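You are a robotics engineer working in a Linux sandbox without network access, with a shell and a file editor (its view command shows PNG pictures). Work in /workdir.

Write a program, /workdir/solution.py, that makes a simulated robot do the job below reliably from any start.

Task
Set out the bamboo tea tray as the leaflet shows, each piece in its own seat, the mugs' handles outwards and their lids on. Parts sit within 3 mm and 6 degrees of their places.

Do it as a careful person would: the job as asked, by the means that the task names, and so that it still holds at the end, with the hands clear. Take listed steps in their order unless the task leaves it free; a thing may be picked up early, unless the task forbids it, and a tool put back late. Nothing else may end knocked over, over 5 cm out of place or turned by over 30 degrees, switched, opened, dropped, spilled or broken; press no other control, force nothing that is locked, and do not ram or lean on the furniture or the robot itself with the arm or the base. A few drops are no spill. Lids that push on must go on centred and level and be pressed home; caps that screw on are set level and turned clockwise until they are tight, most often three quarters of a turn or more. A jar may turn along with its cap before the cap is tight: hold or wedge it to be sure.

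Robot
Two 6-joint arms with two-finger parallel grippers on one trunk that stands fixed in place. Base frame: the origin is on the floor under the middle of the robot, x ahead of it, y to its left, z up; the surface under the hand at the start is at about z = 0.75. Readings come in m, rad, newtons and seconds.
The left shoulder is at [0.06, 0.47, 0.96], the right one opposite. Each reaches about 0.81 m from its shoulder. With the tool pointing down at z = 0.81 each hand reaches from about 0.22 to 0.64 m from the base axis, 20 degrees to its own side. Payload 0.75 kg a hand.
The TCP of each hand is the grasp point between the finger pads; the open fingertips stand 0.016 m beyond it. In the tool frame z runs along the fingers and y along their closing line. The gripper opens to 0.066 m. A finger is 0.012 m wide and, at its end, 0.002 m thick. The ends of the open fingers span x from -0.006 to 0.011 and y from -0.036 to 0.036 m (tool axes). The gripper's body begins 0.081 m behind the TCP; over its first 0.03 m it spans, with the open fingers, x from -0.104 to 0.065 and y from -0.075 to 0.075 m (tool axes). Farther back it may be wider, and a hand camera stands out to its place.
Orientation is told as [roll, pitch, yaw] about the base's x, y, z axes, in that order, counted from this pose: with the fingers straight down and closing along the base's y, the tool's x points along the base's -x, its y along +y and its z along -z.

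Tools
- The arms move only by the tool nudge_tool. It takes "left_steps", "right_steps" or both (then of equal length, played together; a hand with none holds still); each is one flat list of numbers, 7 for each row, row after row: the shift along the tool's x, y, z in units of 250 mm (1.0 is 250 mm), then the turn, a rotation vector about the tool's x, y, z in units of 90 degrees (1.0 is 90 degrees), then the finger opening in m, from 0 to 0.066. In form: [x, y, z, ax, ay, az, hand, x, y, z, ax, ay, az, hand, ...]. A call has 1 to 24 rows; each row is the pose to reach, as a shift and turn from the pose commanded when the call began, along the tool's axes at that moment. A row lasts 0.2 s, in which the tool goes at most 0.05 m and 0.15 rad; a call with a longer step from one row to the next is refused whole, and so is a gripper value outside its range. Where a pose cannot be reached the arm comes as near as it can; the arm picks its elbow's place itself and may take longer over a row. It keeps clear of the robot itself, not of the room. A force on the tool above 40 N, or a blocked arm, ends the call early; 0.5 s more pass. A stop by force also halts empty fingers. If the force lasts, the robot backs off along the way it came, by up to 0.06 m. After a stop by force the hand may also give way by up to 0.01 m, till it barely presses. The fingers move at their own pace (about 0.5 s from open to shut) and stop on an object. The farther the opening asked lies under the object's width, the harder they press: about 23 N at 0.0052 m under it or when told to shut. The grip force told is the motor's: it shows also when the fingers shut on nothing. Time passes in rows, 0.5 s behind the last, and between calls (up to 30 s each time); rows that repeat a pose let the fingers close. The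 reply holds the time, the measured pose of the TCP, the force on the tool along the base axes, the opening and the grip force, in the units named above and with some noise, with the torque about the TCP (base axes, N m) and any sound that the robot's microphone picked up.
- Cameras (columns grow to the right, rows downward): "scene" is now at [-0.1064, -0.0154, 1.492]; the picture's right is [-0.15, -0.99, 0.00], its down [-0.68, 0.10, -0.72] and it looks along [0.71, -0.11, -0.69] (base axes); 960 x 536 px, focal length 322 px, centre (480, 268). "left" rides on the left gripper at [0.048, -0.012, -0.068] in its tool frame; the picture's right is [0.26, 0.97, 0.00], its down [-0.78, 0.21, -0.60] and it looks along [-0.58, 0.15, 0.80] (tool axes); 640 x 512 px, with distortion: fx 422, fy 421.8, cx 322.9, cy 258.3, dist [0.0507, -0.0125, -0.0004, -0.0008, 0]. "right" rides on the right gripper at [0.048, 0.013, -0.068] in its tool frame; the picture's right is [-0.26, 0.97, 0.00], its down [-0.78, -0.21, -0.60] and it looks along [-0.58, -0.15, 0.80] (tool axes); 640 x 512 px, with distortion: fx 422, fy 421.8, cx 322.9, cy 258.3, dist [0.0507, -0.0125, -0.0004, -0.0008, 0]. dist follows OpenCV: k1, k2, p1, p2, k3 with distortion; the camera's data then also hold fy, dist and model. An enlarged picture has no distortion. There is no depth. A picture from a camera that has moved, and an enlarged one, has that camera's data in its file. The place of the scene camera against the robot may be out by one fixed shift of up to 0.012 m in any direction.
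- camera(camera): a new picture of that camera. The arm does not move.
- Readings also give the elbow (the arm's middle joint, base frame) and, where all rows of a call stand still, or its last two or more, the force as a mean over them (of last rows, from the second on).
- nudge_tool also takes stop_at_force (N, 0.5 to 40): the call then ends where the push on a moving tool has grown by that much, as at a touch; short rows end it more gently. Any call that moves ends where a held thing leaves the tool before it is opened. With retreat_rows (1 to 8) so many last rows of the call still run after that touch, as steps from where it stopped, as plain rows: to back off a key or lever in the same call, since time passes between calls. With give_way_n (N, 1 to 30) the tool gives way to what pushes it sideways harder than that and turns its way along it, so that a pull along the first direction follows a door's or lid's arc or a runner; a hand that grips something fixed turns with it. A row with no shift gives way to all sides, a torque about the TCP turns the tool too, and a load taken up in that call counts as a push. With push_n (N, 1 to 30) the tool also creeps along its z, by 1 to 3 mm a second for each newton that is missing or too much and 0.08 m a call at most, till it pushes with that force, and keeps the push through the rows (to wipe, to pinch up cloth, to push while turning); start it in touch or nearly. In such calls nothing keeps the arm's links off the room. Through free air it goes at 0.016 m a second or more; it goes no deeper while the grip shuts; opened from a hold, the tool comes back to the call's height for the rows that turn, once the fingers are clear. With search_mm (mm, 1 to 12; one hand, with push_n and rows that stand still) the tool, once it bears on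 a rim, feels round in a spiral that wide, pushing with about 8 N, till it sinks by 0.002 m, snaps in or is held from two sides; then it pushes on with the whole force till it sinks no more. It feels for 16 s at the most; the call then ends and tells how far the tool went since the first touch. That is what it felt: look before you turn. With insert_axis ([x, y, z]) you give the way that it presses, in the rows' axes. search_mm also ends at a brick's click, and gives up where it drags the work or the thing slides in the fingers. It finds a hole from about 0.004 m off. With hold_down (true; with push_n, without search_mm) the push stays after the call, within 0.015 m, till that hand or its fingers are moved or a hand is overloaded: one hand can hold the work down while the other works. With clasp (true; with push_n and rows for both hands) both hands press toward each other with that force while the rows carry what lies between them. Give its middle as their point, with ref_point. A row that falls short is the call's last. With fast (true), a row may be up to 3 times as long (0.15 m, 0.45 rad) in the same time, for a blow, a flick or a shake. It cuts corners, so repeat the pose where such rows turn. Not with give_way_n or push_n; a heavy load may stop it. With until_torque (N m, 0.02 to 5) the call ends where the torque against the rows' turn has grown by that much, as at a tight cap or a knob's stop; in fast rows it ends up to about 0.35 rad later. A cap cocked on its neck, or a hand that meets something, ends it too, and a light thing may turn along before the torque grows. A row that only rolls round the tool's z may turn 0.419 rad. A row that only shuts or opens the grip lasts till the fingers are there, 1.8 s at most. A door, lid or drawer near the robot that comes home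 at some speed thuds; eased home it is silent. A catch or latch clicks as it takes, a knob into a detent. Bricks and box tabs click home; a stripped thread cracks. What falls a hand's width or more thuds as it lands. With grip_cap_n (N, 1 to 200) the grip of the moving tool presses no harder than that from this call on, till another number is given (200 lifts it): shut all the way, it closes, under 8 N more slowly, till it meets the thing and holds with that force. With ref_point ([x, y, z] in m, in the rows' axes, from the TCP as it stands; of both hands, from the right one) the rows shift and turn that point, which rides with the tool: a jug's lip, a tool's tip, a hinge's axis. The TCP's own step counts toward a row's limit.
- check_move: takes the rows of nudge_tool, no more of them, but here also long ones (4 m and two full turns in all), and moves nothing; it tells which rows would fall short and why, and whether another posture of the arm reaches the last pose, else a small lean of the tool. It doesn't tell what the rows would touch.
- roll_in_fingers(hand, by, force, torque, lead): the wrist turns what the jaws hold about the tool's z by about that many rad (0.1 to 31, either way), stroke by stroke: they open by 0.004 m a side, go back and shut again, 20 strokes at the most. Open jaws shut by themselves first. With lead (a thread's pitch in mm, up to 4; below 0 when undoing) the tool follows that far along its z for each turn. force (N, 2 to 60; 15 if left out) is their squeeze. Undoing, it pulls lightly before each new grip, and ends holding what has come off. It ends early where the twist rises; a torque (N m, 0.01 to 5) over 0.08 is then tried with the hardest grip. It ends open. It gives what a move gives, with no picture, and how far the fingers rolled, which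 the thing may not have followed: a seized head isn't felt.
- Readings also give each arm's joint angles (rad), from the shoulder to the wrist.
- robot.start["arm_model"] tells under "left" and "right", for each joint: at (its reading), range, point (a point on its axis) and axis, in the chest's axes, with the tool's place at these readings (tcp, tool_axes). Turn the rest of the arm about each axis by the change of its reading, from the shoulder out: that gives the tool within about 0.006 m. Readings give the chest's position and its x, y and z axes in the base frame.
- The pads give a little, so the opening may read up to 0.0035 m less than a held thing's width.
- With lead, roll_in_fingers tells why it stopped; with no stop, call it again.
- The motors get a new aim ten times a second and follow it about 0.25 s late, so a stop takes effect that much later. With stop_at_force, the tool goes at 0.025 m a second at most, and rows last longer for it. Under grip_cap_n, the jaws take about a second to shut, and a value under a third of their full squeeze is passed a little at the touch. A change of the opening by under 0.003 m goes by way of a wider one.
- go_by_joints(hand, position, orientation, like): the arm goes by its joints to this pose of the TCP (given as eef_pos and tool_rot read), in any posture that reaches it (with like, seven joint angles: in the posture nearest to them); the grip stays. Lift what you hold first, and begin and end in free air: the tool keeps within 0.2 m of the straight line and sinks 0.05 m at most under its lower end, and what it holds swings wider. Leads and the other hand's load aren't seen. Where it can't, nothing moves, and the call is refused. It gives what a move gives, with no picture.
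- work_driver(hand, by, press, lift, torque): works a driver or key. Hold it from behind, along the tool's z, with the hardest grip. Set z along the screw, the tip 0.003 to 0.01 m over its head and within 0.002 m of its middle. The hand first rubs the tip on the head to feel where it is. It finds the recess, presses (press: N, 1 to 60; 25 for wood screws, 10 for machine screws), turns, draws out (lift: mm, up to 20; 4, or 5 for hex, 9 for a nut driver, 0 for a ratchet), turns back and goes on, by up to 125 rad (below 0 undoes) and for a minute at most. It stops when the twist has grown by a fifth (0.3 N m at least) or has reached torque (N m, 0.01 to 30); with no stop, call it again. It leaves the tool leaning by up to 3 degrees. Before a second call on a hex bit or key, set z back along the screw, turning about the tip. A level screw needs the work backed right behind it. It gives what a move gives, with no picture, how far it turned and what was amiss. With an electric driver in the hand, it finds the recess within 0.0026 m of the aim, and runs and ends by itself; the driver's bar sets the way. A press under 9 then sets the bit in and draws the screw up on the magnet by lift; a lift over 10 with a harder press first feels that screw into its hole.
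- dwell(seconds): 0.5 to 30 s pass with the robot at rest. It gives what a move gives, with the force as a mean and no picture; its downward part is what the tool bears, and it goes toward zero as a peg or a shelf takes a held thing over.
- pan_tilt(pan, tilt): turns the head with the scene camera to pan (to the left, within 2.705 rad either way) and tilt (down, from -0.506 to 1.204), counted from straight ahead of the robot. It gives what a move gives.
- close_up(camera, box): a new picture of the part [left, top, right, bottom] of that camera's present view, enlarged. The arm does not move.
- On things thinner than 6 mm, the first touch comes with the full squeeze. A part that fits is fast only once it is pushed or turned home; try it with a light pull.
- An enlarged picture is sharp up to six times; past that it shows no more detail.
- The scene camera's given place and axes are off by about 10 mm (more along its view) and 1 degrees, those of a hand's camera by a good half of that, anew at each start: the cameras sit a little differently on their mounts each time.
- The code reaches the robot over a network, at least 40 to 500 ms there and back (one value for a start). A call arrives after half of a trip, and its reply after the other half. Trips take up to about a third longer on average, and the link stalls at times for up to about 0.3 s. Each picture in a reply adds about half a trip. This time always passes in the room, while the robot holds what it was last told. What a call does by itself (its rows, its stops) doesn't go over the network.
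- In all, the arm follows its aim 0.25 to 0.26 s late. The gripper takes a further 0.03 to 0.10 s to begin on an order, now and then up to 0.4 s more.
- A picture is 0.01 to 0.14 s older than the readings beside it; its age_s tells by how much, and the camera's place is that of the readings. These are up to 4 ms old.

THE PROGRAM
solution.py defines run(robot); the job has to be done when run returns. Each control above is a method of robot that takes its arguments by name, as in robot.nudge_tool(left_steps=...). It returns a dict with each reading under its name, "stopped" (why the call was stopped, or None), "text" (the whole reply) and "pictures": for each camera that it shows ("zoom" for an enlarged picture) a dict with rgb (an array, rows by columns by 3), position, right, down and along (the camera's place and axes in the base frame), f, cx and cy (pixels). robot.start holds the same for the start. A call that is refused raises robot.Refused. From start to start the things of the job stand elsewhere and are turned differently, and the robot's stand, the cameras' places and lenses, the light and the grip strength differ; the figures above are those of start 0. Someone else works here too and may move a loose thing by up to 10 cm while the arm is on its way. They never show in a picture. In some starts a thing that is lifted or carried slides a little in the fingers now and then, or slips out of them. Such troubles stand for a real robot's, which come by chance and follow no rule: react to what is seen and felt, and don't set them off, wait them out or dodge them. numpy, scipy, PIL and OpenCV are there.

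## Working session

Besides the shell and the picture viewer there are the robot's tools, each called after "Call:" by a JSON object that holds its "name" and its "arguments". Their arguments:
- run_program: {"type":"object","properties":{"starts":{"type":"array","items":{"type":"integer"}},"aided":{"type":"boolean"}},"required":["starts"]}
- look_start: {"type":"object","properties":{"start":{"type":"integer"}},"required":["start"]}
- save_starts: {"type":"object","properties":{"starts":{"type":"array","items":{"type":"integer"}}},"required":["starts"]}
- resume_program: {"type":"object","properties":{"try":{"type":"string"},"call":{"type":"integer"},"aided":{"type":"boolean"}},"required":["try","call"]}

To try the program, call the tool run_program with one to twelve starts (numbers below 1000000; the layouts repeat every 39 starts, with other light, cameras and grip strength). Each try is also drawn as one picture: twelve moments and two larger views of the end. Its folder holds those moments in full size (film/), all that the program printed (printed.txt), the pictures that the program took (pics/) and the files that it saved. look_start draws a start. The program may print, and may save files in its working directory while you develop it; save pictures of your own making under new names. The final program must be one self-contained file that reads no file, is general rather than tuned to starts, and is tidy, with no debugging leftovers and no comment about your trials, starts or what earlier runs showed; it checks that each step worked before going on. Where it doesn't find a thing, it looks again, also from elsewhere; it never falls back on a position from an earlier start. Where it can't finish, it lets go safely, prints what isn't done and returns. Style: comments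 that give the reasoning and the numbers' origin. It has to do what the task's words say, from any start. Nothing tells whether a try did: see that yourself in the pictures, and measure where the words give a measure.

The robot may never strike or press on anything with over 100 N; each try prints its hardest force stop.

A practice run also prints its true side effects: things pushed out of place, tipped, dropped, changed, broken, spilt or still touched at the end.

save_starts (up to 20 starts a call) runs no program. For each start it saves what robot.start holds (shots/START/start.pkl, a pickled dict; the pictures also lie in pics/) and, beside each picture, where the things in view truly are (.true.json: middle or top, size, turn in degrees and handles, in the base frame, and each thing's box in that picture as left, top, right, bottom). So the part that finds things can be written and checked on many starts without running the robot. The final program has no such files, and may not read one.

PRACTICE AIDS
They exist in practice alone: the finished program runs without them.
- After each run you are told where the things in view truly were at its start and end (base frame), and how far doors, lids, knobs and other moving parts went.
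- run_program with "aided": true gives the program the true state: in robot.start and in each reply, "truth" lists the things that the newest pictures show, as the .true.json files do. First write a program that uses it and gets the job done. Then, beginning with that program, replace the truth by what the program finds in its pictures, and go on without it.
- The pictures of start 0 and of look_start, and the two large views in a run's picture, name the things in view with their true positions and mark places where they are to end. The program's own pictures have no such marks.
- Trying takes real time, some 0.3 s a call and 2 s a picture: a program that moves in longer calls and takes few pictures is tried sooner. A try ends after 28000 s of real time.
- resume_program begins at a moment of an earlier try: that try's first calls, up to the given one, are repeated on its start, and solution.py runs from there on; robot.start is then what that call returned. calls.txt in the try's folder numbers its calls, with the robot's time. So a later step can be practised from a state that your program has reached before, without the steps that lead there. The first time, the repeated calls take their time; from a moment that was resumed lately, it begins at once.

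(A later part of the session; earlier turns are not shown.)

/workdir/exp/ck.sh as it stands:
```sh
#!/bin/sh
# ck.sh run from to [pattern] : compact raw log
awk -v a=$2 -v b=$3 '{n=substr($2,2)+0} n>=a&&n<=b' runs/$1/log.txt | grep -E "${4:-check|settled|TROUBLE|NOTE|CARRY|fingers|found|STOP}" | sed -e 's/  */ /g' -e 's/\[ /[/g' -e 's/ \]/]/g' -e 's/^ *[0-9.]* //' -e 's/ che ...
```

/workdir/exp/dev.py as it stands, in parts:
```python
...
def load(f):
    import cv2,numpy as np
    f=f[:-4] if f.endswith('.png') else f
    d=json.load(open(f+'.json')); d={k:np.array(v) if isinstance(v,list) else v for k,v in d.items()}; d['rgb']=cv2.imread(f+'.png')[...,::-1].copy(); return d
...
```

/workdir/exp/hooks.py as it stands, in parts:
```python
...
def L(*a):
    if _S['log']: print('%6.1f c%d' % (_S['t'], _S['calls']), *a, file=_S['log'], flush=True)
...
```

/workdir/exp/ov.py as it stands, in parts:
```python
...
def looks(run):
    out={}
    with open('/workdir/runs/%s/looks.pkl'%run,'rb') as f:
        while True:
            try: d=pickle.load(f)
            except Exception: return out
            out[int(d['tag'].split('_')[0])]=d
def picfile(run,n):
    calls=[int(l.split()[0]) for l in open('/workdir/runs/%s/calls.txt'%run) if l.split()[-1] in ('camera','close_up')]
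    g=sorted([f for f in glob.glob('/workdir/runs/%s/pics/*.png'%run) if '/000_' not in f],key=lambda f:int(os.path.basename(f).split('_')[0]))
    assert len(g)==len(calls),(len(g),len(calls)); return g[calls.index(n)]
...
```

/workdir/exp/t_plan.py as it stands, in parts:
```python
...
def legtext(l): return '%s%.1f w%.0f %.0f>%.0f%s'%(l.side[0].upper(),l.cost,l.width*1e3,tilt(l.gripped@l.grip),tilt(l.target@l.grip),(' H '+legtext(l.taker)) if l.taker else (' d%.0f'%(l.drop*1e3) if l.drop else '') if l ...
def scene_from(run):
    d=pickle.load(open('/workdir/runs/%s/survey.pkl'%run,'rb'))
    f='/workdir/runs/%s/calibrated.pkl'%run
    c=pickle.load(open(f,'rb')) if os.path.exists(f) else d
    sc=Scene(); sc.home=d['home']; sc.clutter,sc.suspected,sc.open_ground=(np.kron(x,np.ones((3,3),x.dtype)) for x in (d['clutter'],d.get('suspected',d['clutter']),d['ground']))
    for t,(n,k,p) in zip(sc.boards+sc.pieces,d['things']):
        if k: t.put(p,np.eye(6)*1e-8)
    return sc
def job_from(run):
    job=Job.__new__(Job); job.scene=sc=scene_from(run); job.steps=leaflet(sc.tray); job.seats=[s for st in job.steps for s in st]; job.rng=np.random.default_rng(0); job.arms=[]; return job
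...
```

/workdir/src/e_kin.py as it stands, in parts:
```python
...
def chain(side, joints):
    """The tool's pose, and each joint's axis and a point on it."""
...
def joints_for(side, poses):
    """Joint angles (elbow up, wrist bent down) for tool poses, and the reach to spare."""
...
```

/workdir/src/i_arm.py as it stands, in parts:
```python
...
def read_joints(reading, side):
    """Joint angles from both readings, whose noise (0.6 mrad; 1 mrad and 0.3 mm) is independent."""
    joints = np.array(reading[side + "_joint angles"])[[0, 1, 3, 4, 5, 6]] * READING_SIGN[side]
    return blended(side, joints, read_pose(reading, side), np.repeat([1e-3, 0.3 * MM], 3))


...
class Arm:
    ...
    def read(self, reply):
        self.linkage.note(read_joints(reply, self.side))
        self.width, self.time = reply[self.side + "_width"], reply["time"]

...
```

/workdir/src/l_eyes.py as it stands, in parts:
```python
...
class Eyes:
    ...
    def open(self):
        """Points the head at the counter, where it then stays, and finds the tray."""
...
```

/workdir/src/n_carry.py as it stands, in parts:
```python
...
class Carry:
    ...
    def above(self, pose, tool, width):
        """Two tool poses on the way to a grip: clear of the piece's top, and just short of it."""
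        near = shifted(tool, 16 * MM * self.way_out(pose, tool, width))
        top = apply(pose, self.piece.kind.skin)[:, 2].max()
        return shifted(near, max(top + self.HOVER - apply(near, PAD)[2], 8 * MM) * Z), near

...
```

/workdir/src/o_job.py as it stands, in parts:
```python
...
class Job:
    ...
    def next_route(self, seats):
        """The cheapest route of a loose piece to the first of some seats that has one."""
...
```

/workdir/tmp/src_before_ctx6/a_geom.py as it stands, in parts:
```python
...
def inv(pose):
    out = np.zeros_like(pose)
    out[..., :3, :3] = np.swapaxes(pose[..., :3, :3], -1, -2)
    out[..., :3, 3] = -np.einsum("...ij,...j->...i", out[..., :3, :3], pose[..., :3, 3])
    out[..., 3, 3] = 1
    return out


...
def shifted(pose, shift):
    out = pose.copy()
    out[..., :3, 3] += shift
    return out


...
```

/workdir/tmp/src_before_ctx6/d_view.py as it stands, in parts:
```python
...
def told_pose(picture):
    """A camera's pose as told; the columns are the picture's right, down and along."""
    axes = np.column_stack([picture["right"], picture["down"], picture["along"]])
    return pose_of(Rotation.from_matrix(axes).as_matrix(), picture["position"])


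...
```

```bash
cd /workdir && cat exp/ov.py | head -30; W=170 exp/ck.sh 015_start18 588 628 'check|settled|TROUBLE|NOTE|CARRY|fingers|STROKE|move'
```

```text
# ov.py run k crop tag tag ... : overlays of the estimate on the program's pictures -> tmp/a.png   (tag = call number)
exec(open('/workdir/exp/dev.py').read(),globals()); src('a_geom','c_mesh','c_things','d_view','e_kin','f_belief','g_search','h_scene','i_arm')
def looks(run):
    out={}
    with open('/workdir/runs/%s/looks.pkl'%run,'rb') as f:
        while True:
            try: d=pickle.load(f)
            except Exception: return out
            out[int(d['tag'].split('_')[0])]=d
def picfile(run,n):
    calls=[int(l.split()[0]) for l in open('/workdir/runs/%s/calls.txt'%run) if l.split()[-1] in ('camera','close_up')]
    g=sorted([f for f in glob.glob('/workdir/runs/%s/pics/*.png'%run) if '/000_' not in f],key=lambda f:int(os.path.basename(f).split('_')[0]))
    assert len(g)==len(calls),(len(g),len(calls)); return g[calls.index(n)]
class Cam:
    def __init__(s,p): s.pose=p
def scene_of(run,d):
    v=View(load(picfile(run,int(d['tag'].split('_')[0]))),Cam(d['cam']))
    B=[]
    for n,k,p in d['things']:
        if k: b=Body(KINDS[n].mesh,p); B.append((n,b))
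    F=[Body(finger_mesh(round(max(w,0),4)),p) for s,p,w,pl in d['arms']]
    V=[Body(HANDS[s],p,True) for s,p,w,pl in d['arms']]+[Body(finger_root_mesh(round(w,3)),p,True) for s,p,w,pl in d['arms']]
    return v,B,F,V
if __name__=='__main__':
    run,k,crop=sys.argv[1],float(sys.argv[2]),sys.argv[3]; L=looks(run); ims=[]
    for t in sys.argv[4:]:
        raw=t.endswith('r'); d=L[int(t.rstrip('r'))]; v,B,F,V=scene_of(run,d); bs=[b for n,b in B]
        im=draw(v,[] if raw else bs+F,bs+F+V,k,spacing=4)
        if crop!='0':
            w,h=map(int,crop.split('x')); c=v.size/2
c590 T 0.93 h[-3. -0.1 2.6 -0.7 -0.7 0.2] s[0.5 -4.5 0.1 5.1 -0.4 87.7] e[6.6 6.1 -0.5] tilt 4/2
c591 move r pace 3.8 miss [1.2 -1.1 -2.6] dq [-2.3 8.7 -9.7 -2.4 4.8 6.3] F [6.5 4.5 0.3] w 24.3
c594 T 0.78 h[-1.3 0. 1.4 -0.2 -0.4 1.] s[0.2 1.7 0.4 -2.8 0. 59.1] e[6.1 5.6 1.1] tilt 2/2
c595 move r pace 10.0 miss [0. 0.3 3.4] dq [-0.5 -4.4 -1.2 2.5 2.9 3.3] F [5.5 3.6 -1.1] w 24.3
c596 move r pace 10.0 miss [-0.6 -1. -2.5] dq [-0.5 -2.3 11.9 1.1 -5.4 -4.7] F [9.8 7.2 1.1] w 24.3
c597 move r pace 10.0 miss [0.1 -0.4 0.5] dq [-0.5 -1.2 0.1 -1.1 1.2 3.8] F [0.9 0.2 -1.5] w 24.3
c597 S [0.1 -0.1 0.2 -0.2 0.5 54.5]
c598 move r pace 2.5 miss [1.6 0.6 2.6] dq [-0.6 -0.7 -5.3 0.7 -1.8 2.8] F [-2.7 -1.9 -1.4] w 24.3
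c600 T 0.59 h[-0.9 -0.8 1.2 -1.2 -0. 1.5] s[-1.2 0.5 0.3 -1.4 -4.1 44.4] e[5.8 4.5 0.4] tilt 1/1
c600 STROKE yellow carton goal 48.0 got 44.4 [-1.2 0.5 0.3 -1.4 -4.1 44.4] bend 0.54 wrist 1.12
c601 move r pace 2.5 miss [1.9 -1.1 2.1] dq [-2.1 -4.4 1.8 -2.8 -3.1 2.4] F [4.7 3.4 -1.3] w 24.2
c603 T 0.62 h[-1.2 -0.8 0.7 -1.4 -0.2 1.3] s[-0.2 0.3 -0.2 -1.9 -0.3 30.5] e[5.9 4.6 -0.5] tilt 0/1
c603 STROKE yellow carton goal 33.4 got 30.5 [-0.2 0.3 -0.2 -1.9 -0.3 30.5] bend 0.57 wrist 1.08
c604 move r pace 2.5 miss [0.4 -1.2 -0.7] dq [-1.2 -5.8 13.6 1.6 -8.9 -3.4] F [4.4 2.3 -1.] w 24.2
c606 T 0.70 h[-1.4 -1. 0.1 -3.2 -0.3 1.7] s[-0.3 0.3 -0.3 -0.5 -2.6 18.3] e[5.5 2.8 -0.7] tilt 0/1
c606 STROKE yellow carton goal 19.5 got 18.3 [-0.3 0.3 -0.3 -0.5 -2.6 18.3] bend 0.56 wrist 1.07
c607 move r pace 2.5 miss [-0.4 0.3 1.8] dq [0.2 -4. 3.2 2.8 0. -0.7] F [4.1 1.8 -2.4] w 24.2
c608 NOTE refind_held yellow carton True
c609 T 0.53 h[1.9 24.9 -0.1 -11.2 1. -8.2] s[25.6 2.7 1.7 -2.2 31. 0.3] e[5. 21.7 -9.] tilt 26/1
c609 STROKE yellow carton goal 7.3 got 8.9 [25.6 2.7 1.7 -2.2 31. 0.3] bend 0.56 wrist 1.05
c613 move r pace 2.5 miss [-1.5 -8.3 -21.] dq [-6. 56.3 -50.4 -6.6 39.2 12.3] F [-3.6 -0.8 4.4] w 24.2
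c614 NOTE refind_held yellow carton True
c615 T 0.43 h[0.8 68.5 0.7 -11.9 0.8 7.8] s[45.2 -2.7 2.4 -9.4 32.1 41.8] e[5.3 20.4 5.2] tilt 45/6
c615 STROKE yellow carton goal -2.1 got 56.6 [45.2 -2.7 2.4 -9.4 32.1 41.8] bend 0.06 wrist 1.48
c616 move r pace 3.8 miss [2.2 1.3 11.1] dq [-0.7 -1.4 -31.6 -0.3 15.2 2.8] F [2.3 3.8 -2.6] w 24.2
c617 TROUBLE in move the right arm did not follow
c618 move l pace 10.0 miss [-0.6 1. -0.3] dq [2.5 -4.3 7.2 -0.5 -4.5 3.7] F [2.9 0.2 0.8] w 65.9
c620 move l pace 30.0 miss [-0.7 0.5 0.5] dq [3.4 -2.2 -0.4 -0.4 1.9 2.2] F [2. 1.4 0.2] w 65.9
c622 move r pace 10.0 miss [-2.2 5.2 -10.] dq [2.6 22.6 -11.1 17.1 -7.5 -16.1] F [0. -0.6 -2.1] w 23.6
c625 T 0.35 h[-0. 67.6 0.2 -9.2 1. 4.9] s[28.1 -3.1 1.8 -47.4 -15.7 111.1] e[9.2 14.1 -0.8] tilt 28/17
c628 CARRY yellow carton [466.6 -40.9 897.4] tilt 16 seat [0. 0. 4.] right cost 3.4 w24 pad[-1.6 0.1 51.3] lean 3>15 relay [333.9 -138. 766.2] cpu 161
```

```bash
cd /workdir && sed -n 30,50p exp/ov.py; W=200 exp/ck.sh 015_start18 598 609 ' see ' ; python3 exp/ov.py 015_start18 1 0 605r 605 606 608
```

```text
            w,h=map(int,crop.split('x')); c=v.size/2
            if 'zoom' not in d['tag']: c=v.pixels(apply([p for s,p,_,_ in d['arms'] if s in d['tag']][0],PAD))
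            a=np.clip(c-[w/2,h/2],0,v.size-[w,h]); a=(a*k).astype(int); im=im[a[1]:a[1]+int(h*k),a[0]:a[0]+int(w*k)].copy()
        cv2.putText(im,d['tag'],(4,14),0,0.5,(0,255,255)); ims.append(im)
    sheet('/workdir/tmp/a.png',ims,1930)
c599 see 599_right tra:0.96 lefmat:0.96 yelcar:0.82 org:0.71 sugsti:0.44! mug:0.85 div:0.24! mug:0.78 spo:0.69 lid:0.73
c600 see 600_leftzoom tra:0.75 rigmat:0.94 org:0.51 redcar:0.69 cofsti:0.36! yelcar:0.59 sugsti:0.88 div:0.27! div:0.35! grecar:0.85 cofsti:0.62 sugsti:0.78 mil:0.70 mil:0.76
c602 see 602_right tra:0.93 lefmat:0.95 yelcar:0.74 org:0.78 div:0.26! cofsti:0.47! mug:0.81 cofsti:0.82 mug:0.82 spo:0.62 lid:0.69 div:0.63
c603 see 603_leftzoom tra:0.75 org:0.51 rigmat:0.91 cofsti:0.37! sugsti:0.88 redcar:0.68 yelcar:0.62 cofsti:0.68 div:0.31! div:0.14! grecar:0.94 sugsti:0.81 mil:0.72 mil:0.79
c605 see 605_right tra:0.93 lefmat:0.73 org:0.62 yelcar:0.57 div:0.66 cofsti:0.61 mug:0.65 cofsti:0.80 mug:0.67 div:0.54 spo:0.63 lid:0.70
c606 see 606_leftzoom tra:0.78 org:0.47! rigmat:0.90 cofsti:0.38! sugsti:0.85 redcar:0.68 yelcar:0.70 cofsti:0.70 sugsti:0.83 div:0.28! div:0.10! grecar:0.93 mil:0.69 mil:0.89
c608 see 608_right tra:0.95 org:0.58 lefmat:0.51 yelcar:0.46! redcar:0.41! cofsti:0.64 div:0.58 mug:0.64 cofsti:0.73 mug:0.97 spo:0.55
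c609 see 609_leftzoom tra:0.77 org:0.37! sugsti:0.86 cofsti:0.39! rigmat:0.92 cofsti:0.69 redcar:0.68 yelcar:0.53 sugsti:0.85 div:0.32! div:0.11! mil:0.68 mil:0.47! grecar:1.00
```

View /workdir/tmp/a.png

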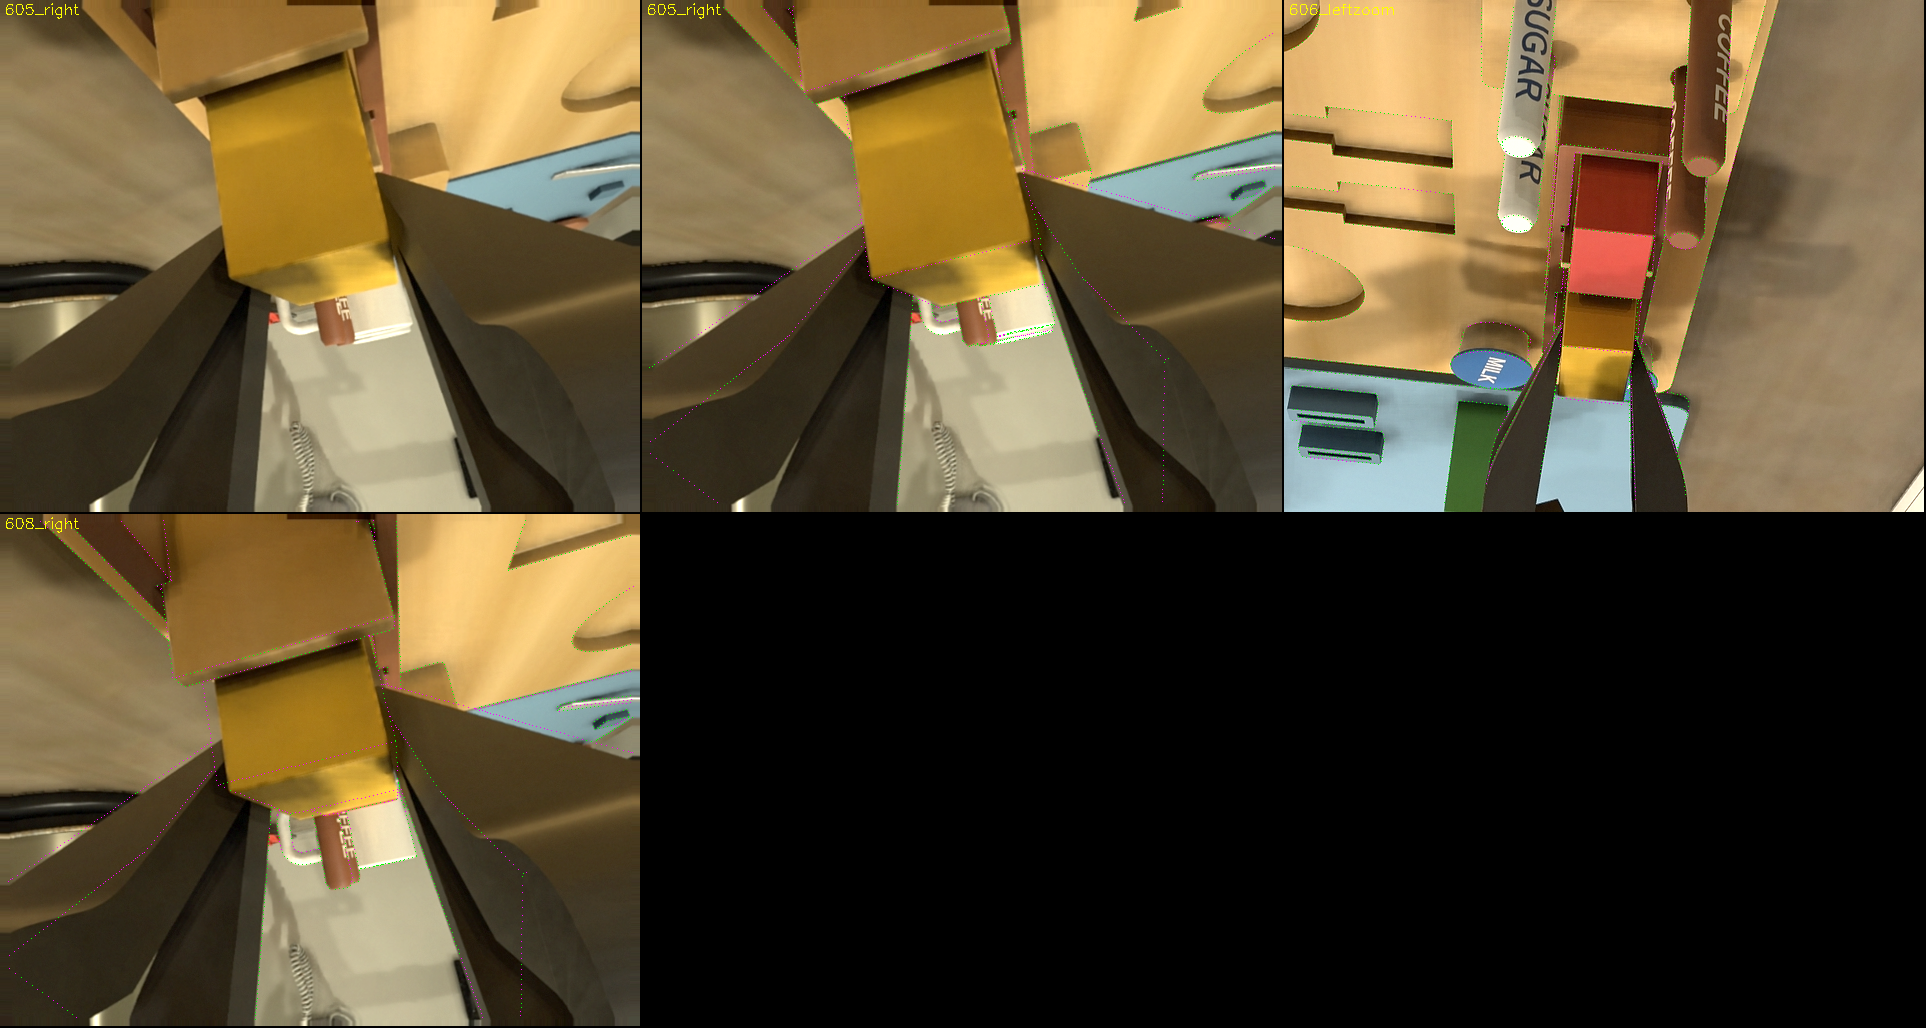

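```bash
cd /workdir && W=140 exp/ck.sh 015_start14 315 348 'check|settled|TROUBLE|STROKE'; python3 exp/ov.py 015_start14 1 0 326 327 338 339 346 347
```

```text
c319 T 0.75 e[8.2 -0.4 -0.1] tilt 0/0
c328 T 0.85 h[-0.1 -0.1 0.2 -1. -0. 0.9] s[0.1 0.3 0.4 -0.6 -0.4 58.9] e[6.7 0.3 -0.1] tilt 0/0
c332 T 0.88 h[0.1 -0.1 -0. -1.2 0.4 1.3] s[-0.2 0.4 -0.1 -0.9 -0.4 41.3] e[6.4 0.4 0.3] tilt 0/0
c336 S [-0.1 0.2 0.1 -0.9 -0.2 38.2]
c340 T 0.88 h[0.3 0.4 -0.4 -1.1 0.4 1.2] s[0.1 0.3 -0.5 -0.4 -0.5 33.5] e[6.7 1.1 0.5] tilt 0/0
c340 STROKE divider goal 32.0 got 33.5 [0.1 0.3 -0.5 -0.4 -0.5 33.5] bend 0.80 wrist 1.20
c344 T 0.63 h[0.2 0.5 -0.4 -1.1 0.3 1.2] s[0.1 -0. 0.2 -0.2 0.2 23.6] e[7.6 1.1 0.6] tilt 0/0
c344 STROKE divider goal 22.5 got 23.6 [0.1 -0. 0.2 -0.2 0.2 23.6] bend 0.82 wrist 1.16
c348 F 0.33 h[0.2 0.5 -0.4 -1.1 0.3 1.2] s[0. -0.2 -0. -0.1 -0.2 14.4] e[7.5 0.5 0.4] tilt 0/0
c348 TROUBLE in stroke the divider is not in the right hand as thought
```

View /workdir/tmp/a.png

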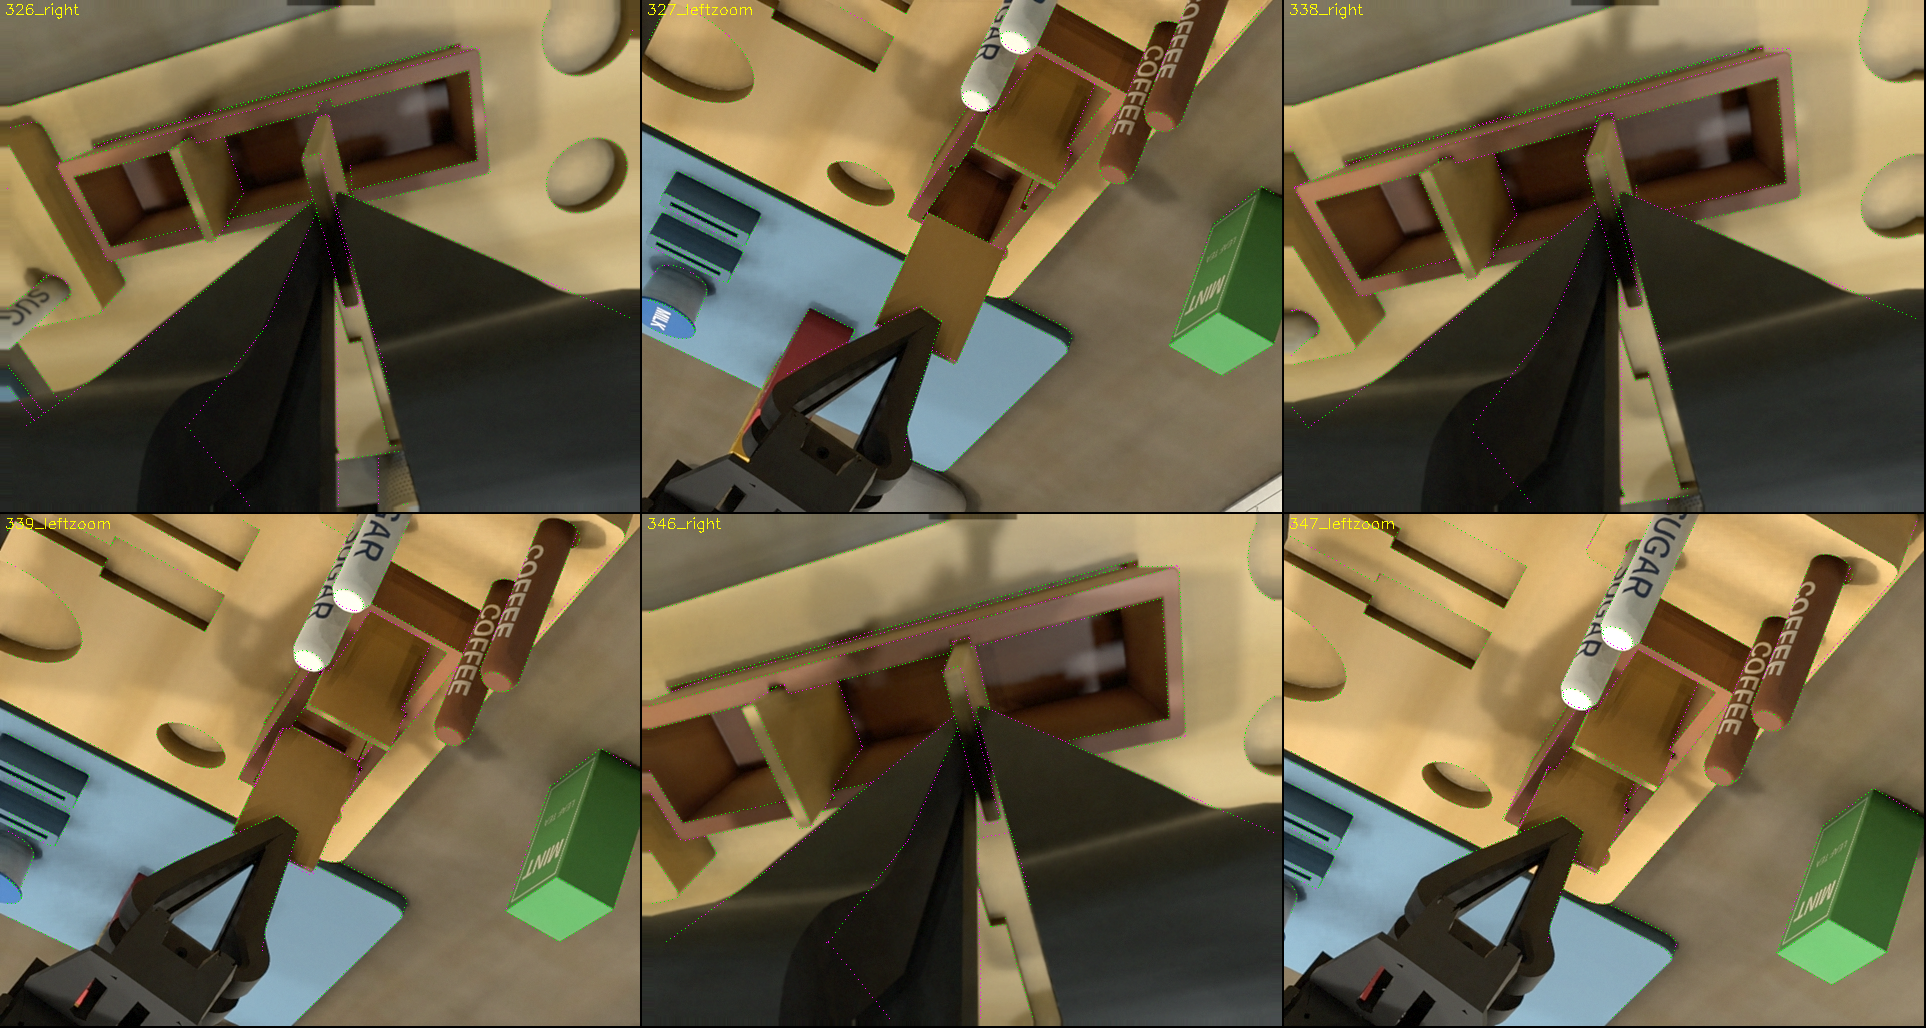

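```bash
cd /workdir && W=200 exp/ck.sh 015_start0 719 726 '.' | cut -c1-200; W=170 exp/ck.sh 015_start0 448 466 'check|TROUBLE|NOTE|fingers|move| put'; W=170 exp/ck.sh 015_start5 245 256 'check|TROUBLE|NOTE|fingers|move|STOP'; python3 exp/ov.py 015_start0 1 0 723r 723 459
```

```text
c719 see 719_zoom tra:0.96 rigmat:0.73 org:0.90 sugsti:0.93 cofsti:0.77 grecar:0.98 div:0.83 mil:0.92 mil:0.88
c719 T 0.92 s[-0.7 -0.2 0. -0.3 -0.9 0.7] e[6.8 6.7 0.8] tilt 1/0
c719 SEATED ######.#............
c719 plan cpu 0.4 
c719 CARRY milk [492.7 -324.6 771.6] tilt 1 seat [32. -128. 6.] right cost 0.3 w39 pad[0. 1.3 21.9] lean 20>20 seat drop 0 cpu 147
c719 pick
c722 move r pace 30.0 miss [-0.8 0.7 -1.2] dq [0.2 2.7 -0.1 4. 0.3 -6.6] F [-4.3 -1.9 -1.] w 48.6
c723 glance True ['divider'] cpu 0.4
c724 see 724_right rigmat:0.74 mil:0.34! grecar:0.92
c724 refind milk False cpu 5.7
c724 TROUBLE in pick the milk is not where it was
c724 RECOVER
c725 move l pace 10.0 miss [0.8 0.2 0.2] dq [1.8 2. -1.4 -1.4 -0.6 -0.2] F [-0.9 -0.5 -0.6] w 65.2
c726 move l pace 30.0 miss [-1.7 0. 0.8] dq [1.3 -8.7 2.6 -0.3 -0.1 2.4] F [2.1 0.2 0.3] w 65.2
c449 T 0.86 h[0.1 -0. 0.1 0.5 -0.1 -1.2] s[-0.2 0.1 0. -0.3 -1.7 25.3] 
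c450 move r pace 10.0 miss [-0. -0.1 0.9] dq [1.2 -1.5 0. -13.1 3.2 12.9] F [3.2 4.5 -1.5] w 10.9
c451 move r pace 2.5 miss [-0.2 0.2 -2.1] dq [-0.3 4.1 -2.5 9.1 -0.8 -10.5] F [1.4 2.6 -1.] w 10.9
c453 T 0.84 h[0.1 -0. 0.1 0.6 -0.1 -1.2] s[-0.1 0. -0. -0.4 -1.6 20.7] 
c454 move r pace 2.5 miss [-1.5 -1.1 -5.2] dq [-0.4 0.7 10.4 9.8 -2.8 -11.9] F [4.6 8.2 -1.6] w 10.9
c456 T 0.86 h[0.1 0.1 0.2 0.6 -0.1 -1.3] s[0.1 -0.2 -0. 1. 0.1 12.5] 
c457 move r pace 2.5 miss [0.5 -0.2 0.8] dq [1.2 -0.3 -1.6 -23.1 3.6 25.4] F [-1.1 -2.4 -1.] w 10.9
c459 NOTE upended sugar stick
c459 T 0.87 h[-80.4 80.4 -139.2 -57.5 11.7 39.1] s[177.3 -31.1 0. -0.7 -1.4 91.7] 
c460 move r pace 3.8 miss [-7.3 -8.2 -55.1] dq [2.1 71.7 -8.6 27.4 19.4 -18.7] F [-2.4 -3.7 16.3] w 11.0
c466 TROUBLE in move the right arm did not follow
c246 move r pace 30.0 miss [-1.2 -1. 6.2] dq [-5.8 -27.1 22.9 9.7 -13.2 -6.5] F [6.7 1.9 0.] w 22.3
c249 move r pace 10.0 miss [2.3 -2.4 -2.4] dq [-10.1 -2.6 10.4 6. -19.9 -1.3] F [-7.4 -2.3 4.9] w 22.3
c250 T 0.61 
c251 move r pace 3.8 miss [0.7 -13.6 -18.1] dq [-23.2 22.8 26.7 -12.2 -31.3 -9.1] F [-0.1 5.3 24.8] w 21.5
c252 move r pace 10.0 miss [1. -11.5 -17.9] dq [-20.1 24.6 22.1 -10.1 -31. -3.9] F [-0.5 4.9 22.6] w 21.6
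c253 move r pace 10.0 miss [0.9 -9.9 -18.] dq [-18.1 26.1 19.8 -7.1 -31.1 -6.] F [-12.1 -1.7 20.2] w 21.6
c254 STOPPED stopped in row 6 (right hand): the force on the tool passed its limit at 41 N (the readings are from after the stop); the commanded pose is now the measured 
c254 TROUBLE in move stopped in row 6 (right hand): the force on the tool passed its limit at 41 N (the readings are from after the stop); the commanded pose is now the m
c255 move r pace 10.0 miss [-3.7 -2.3 -6.5] dq [-4.2 8. 14.3 5.7 1.6 -8.2] F [3.8 1.7 1.7] w 22.3
c256 move r pace 30.0 miss [0.8 0. 0.1] dq [9.6 5. -3.6 -8.6 2.3 13.3] F [-3. 0.4 -4.9] w 22.3Traceback (most recent call last):
  File "/workdir/exp/ov.py", line 27, in <module>
    raw=t.endswith('r'); d=L[int(t.rstrip('r'))]; v,B,F,V=scene_of(run,d); bs=[b for n,b in B]
                           ~^^^^^^^^^^^^^^^^^^^^
KeyError: 723
```

View /workdir/tmp/a.png

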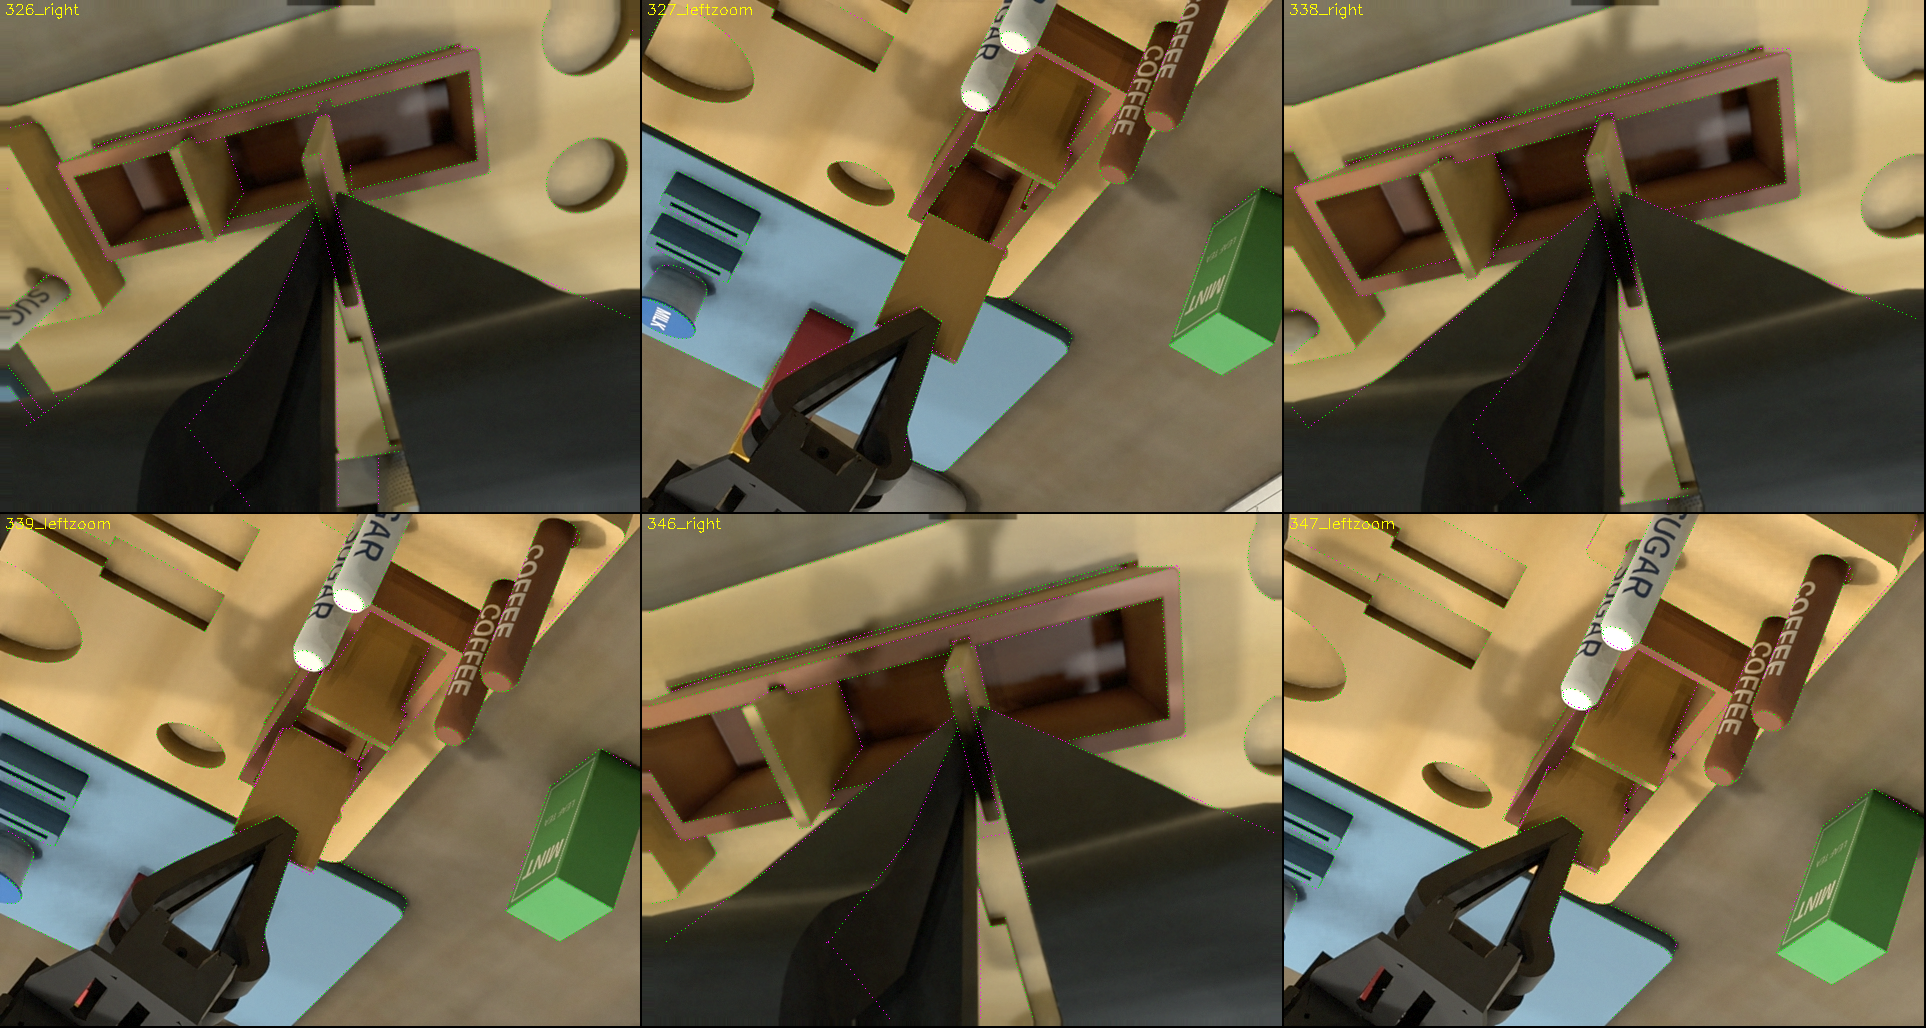

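```bash
cd /workdir && python3 exp/ov.py 015_start0 1 0 724 && cp tmp/a.png tmp/b.png && python3 exp/ov.py 015_start5 1 0 248 250 && python3 -c "
import cv2,numpy as np
a=cv2.imread('/workdir/tmp/a.png');b=cv2.imread('/workdir/tmp/b.png');h=min(a.shape[0],b.shape[0]);cv2.imwrite('/workdir/tmp/a.png',np.hstack([b[:h,:642],a[:h,:1284]]))"; W=200 exp/ck.sh 015_start5 245 251 'see|CARRY|refind'; grep -c . runs/015_start5/log.txt;  W=200 exp/ck.sh 015_start5 62 70 'CARRY|move|TROUB'
```

```text
c245 CARRY coffee stick [449.7 -301.8 800.8] tilt 0 seat [95. 108. 17.] right cost 5.1 w12 pad[0. 0.1 72.7] lean 20>40 HAND left cost 0.0 w12 pad[0. 0.2 41.8] lean 30>50 seat drop 0 cpu 98
c248 see 248_right rigmat:0.79 sugsti:0.76 cofsti:0.68 mil:0.85 mil:0.98 yelcar:0.97 redcar:0.90
c248 refind coffee stick True cpu 0.3
c250 see 250_right rigmat:0.82 sugsti:0.75 cofsti:0.61 mil:0.81 mil:0.97 yelcar:0.88 redcar:0.89
2066
c62 CARRY organiser [685.9 -230.4 777.9] tilt 0 seat [75. -3. 6.] right cost 12.3 w4 pad[-0.9 -75. 30.4] lean 31>40 HAND left cost 0.0 w4 pad[-1.2 -75. 30.6] lean 38>40 seat drop 0 cpu 39
c65 move r pace 30.0 miss [-2.2 -1.9 -16.8] dq [-0.7 5.9 33.9 -1.4 -13.2 3.9] F [-4. -2.5 1.2] w 14.4
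c68 TROUBLE in move the right arm did not follow
c69 TROUBLE in move the right arm did not follow
c70 move r pace 10.0 miss [-0.4 -0.2 0.6] dq [0. 1. -5. 0.3 6. -1.6] F [5.1 2.7 -2.1] w 14.4
```

View /workdir/tmp/a.png

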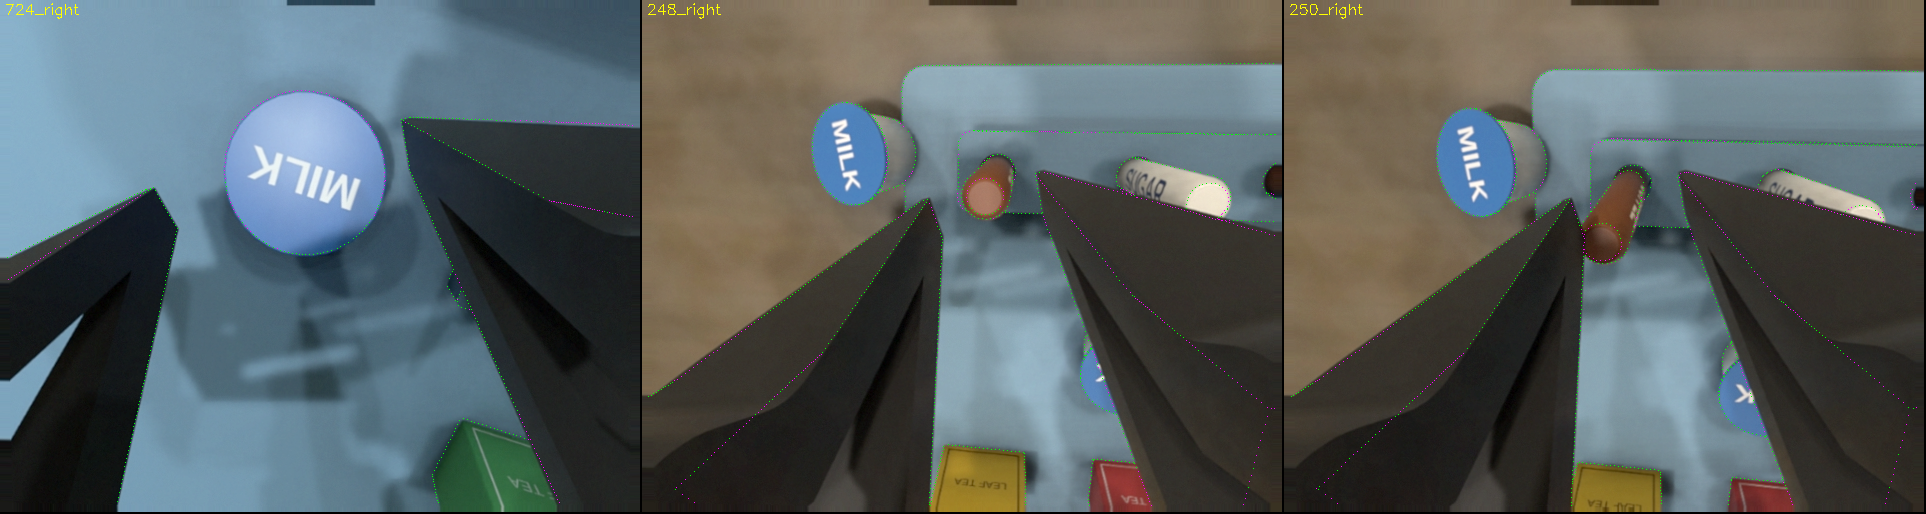

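```bash
cd /workdir && grep -h TEXT runs/015_start*/log.txt | cut -d' ' -f3- | sed -e 's/^c[0-9]* //' -e 's/[-0-9.]\+/N/g' | sort | uniq -c | sort -rn | head -8 | cut -c1-330; cat exp/arms.py; python3 exp/arms.py 015_start5 65 69;  W=200 exp/ck.sh 015_start9 730 740 'move|TROUB|TEXT| put'
```

```text
    437 TEXT stops so far: N, the hardest at N N
      1 TEXT stops so far: N, the hardest at N N | stopped in row N (right hand): the force on the tool passed its limit at N N (the readings are from after the stop); the commanded pose is now the measured one
# arms.py run from to : joint angles of both arms at the looks
exec(open('/workdir/exp/dev.py').read(),globals()); src('a_geom','c_mesh','c_things','d_view','e_kin')
np.set_printoptions(precision=2,suppress=True,linewidth=200)
with open('/workdir/runs/%s/looks.pkl'%sys.argv[1],'rb') as f:
    while True:
        try: d=pickle.load(f)
        except Exception: break
        if int(sys.argv[2])<=int(d['tag'].split('_')[0])<=int(sys.argv[3]):
            print(d['tag'],*[(p[:3,3],joints_for(s,p)[0]) for s,p,w,pl in d['arms']])
67_right (array([0.24, 0.48, 1.13]), array([ 0.05, -0.54,  1.83,  0.  ,  1.86, -0.02])) (array([ 0.68, -0.15,  0.89]), array([ 0.52,  1.03,  0.57, -0.21,  0.95, -2.5 ]))
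c730 move l pace 3.8 miss [-0.4 0.6 -2.1] dq [0.6 1.6 3.5 -0.3 -2. -0.1] F [-4. 2.7 -0.3] w 15.0
c731 move l pace 10.0 miss [-0.6 0.9 -3.9] dq [0.4 -0.1 13.6 2.6 -10.8 -0.4] F [-13.5 7.5 -0.9] w 15.0
c732 move l pace 10.0 miss [-0.8 0.9 -5.4] dq [0.3 -0.3 18.7 2.2 -15.5 -2.3] F [-6.8 2.8 -0.1] w 15.0
c733 move l pace 10.0 miss [-0.9 0.7 -2.6] dq [0.7 -0.3 8.6 -0.7 -4.5 1.3] F [1.2 0. -0.6] w 15.0
c734 move l pace 10.0 miss [-0.1 0.1 -1.5] dq [0.4 0.1 4.7 -0.7 -4.8 1.5] F [-2.9 2.7 -1.5] w 15.0
c736 move l pace 5.0 miss [1.4 -0.9 4.8] dq [0.3 -3.4 -9.1 -1.7 3.7 3.8] F [-9.2 5.8 -5.] w 4.7
c736 put_down
c738 TROUBLE in move the left arm did not follow
c739 move l pace 10.0 miss [0. 0.9 -18.1] dq [0.3 29.7 6.8 3.2 -2.1 1.7] F [6.9 -8.1 -2.7] w 4.6
```

```bash
cd /workdir && sed -i 's/^    for t,(n,k,p) in zip(sc.boards+sc.pieces,d\[.things.\]):/    if os.environ.get("CAL"): d=c\n&/' exp/t_plan.py && sed -i "s/    sc=Scene(); sc.home=d\['home'\]/    if os.environ.get('CAL'): d=c\n&/" exp/t_plan.py && cat > /tmp/t.py <<'E'
import os; os.environ['CAL']='1'
exec(open('/workdir/exp/t_plan.py').read().split("if __name__")[0])
np.set_printoptions(precision=3)
job=job_from('015_start5'); sc=job.scene
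r,l=job.next_route(job.steps[0][:1]); print(legtext(l))
tool=l.gripped@l.grip
c=Carry.__new__(Carry); c.piece=r.piece
h,n=c.above(l.gripped,tool,l.width)
for T in (tool,n,h,shifted(h,0.03*Z),shifted(h,0.06*Z)): print(T[:3,3],*joints_for('right',T))
print(r.piece.pose)
E
python3 /tmp/t.py; W=200 exp/ck.sh 015_start5 33 67 'found|tray|see 6' | tail -8
```

```text
R12.3 w4 31>40 H L0.0 w4 38>40
[ 0.678 -0.156  0.798] [ 0.518  1.174  0.568 -0.215  0.898 -2.483] 0.010442468309904251
[ 0.678 -0.158  0.814] [ 0.515  1.143  0.577 -0.21   0.919 -2.493] 0.010954365967848934
[ 0.678 -0.158  0.83 ] [ 0.515  1.124  0.561 -0.204  0.953 -2.501] 0.010051609366182657
[ 0.678 -0.158  0.86 ] [ 0.515  1.102  0.505 -0.194  1.03  -2.52 ] 0.007198683274521667
[ 0.678 -0.158  0.89 ] [ 0.515  1.109  0.391 -0.183  1.135 -2.543] 0.002864894610547064
[[-1.    -0.017 -0.004  0.686]
 [ 0.017 -1.     0.003 -0.23 ]
 [-0.004  0.002  1.     0.758]
 [ 0.     0.     0.     1.   ]]
c61 see 60_zoom lefmat:0.79 tra:0.97 spo:0.96 mug:0.94 mug:0.92 spo:0.87 inf:0.93 inf:0.80 lid:0.73 lid:0.90
c61 see 61_zoom rigmat:0.93 tra:0.99 org:0.91 cofsti:0.89 sugsti:0.84 cofsti:0.91 sugsti:0.85 yelcar:0.93 redcar:0.81 grecar:0.83 div:0.84 div:0.78 mil:0.92 mil:0.85
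c61 see 60_zoom lefmat:0.79 tra:0.97 spo:0.97 mug:0.94 mug:0.91 spo:0.89 inf:0.92 inf:0.80 lid:0.73 lid:0.90
c61 see 61_zoom rigmat:0.93 tra:0.99 org:0.90 cofsti:0.88 sugsti:0.89 cofsti:0.95 sugsti:0.85 yelcar:0.93 redcar:0.80 grecar:0.82 div:0.86 div:0.78 mil:0.92 mil:0.85
c62 NOTE tray [-27.3 8.5 0.1]
c62 NOTE tray [-27.3 8.5 0.1]
c62 NOTE tray [-27.3 8.5 0.1]
c67 see 67_right org:0.84 tra:0.67 rigmat:1.00 grecar:0.90
```

```bash
cd /workdir && cat > /tmp/t.py <<'E'
exec(open('/workdir/exp/ov.py').read().split("if __name__")[0])
np.set_printoptions(precision=3,suppress=True)
run='015_start5'; L=looks(run)
import pickle
st=pickle.load(open('/workdir/shots/5/start.pkl','rb'))
mount=inv(chain('right',read_joints(st,'right'))[0])@told_pose(st['pictures']['right'])
for n in (67,83):
  if n in L:
    p=load(picfile(run,n)); T=told_pose(p)@inv(mount); print(n,'read',T[:3,3],joints_for('right',T)[0]); d=L[n]; print('  est',d['arms'][1][1][:3,3],joints_for('right',d['arms'][1][1])[0]); print('  cam',d['cam'][:3,3],p['position'], [x[2][:3,3] for x in d['things'] if x[0]=='organiser'])
print(sorted(L)[:40])
E
python3 /tmp/t.py; sed -n 60,70p runs/015_start5/calls.txt | tr '\n' ';'; python3 exp/ov.py 015_start5 1 0 67
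```

```text
67 read [ 0.687 -0.139  0.889] [ 0.531  1.147  0.346 -0.183  1.055 -2.647]
  est [ 0.685 -0.154  0.891] [ 0.516  1.031  0.571 -0.206  0.948 -2.5  ]
  cam [ 0.69  -0.174  0.965] [ 0.69  -0.159  0.97 ] [array([ 0.686, -0.23 ,  0.758])]
83 read [ 0.686 -0.139  0.885] [ 0.531  1.146  0.36  -0.184  1.053 -2.646]
  est [ 0.683 -0.154  0.887] [ 0.517  1.033  0.578 -0.205  0.951 -2.501]
  cam [ 0.688 -0.174  0.961] [ 0.69  -0.159  0.966] [array([ 0.686, -0.23 ,  0.758])]
[6, 7, 8, 11, 13, 15, 17, 19, 24, 26, 28, 31, 33, 36, 37, 39, 40, 50, 51, 59, 60, 61, 67, 75, 76, 77, 83, 91, 92, 93, 99, 106, 107, 108, 114, 122, 123, 124, 130, 137]
60 134.3 s close_up;61 134.5 s close_up;62 136.5 s camera;63 141.2 s nudge_tool;64 144.3 s nudge_tool;65 147.1 s nudge_tool;66 147.2 s close_up;67 147.9 s camera;68 151.6 s nudge_tool;69 154.9 s nudge_tool;70 156.3 s nudge_tool;
```

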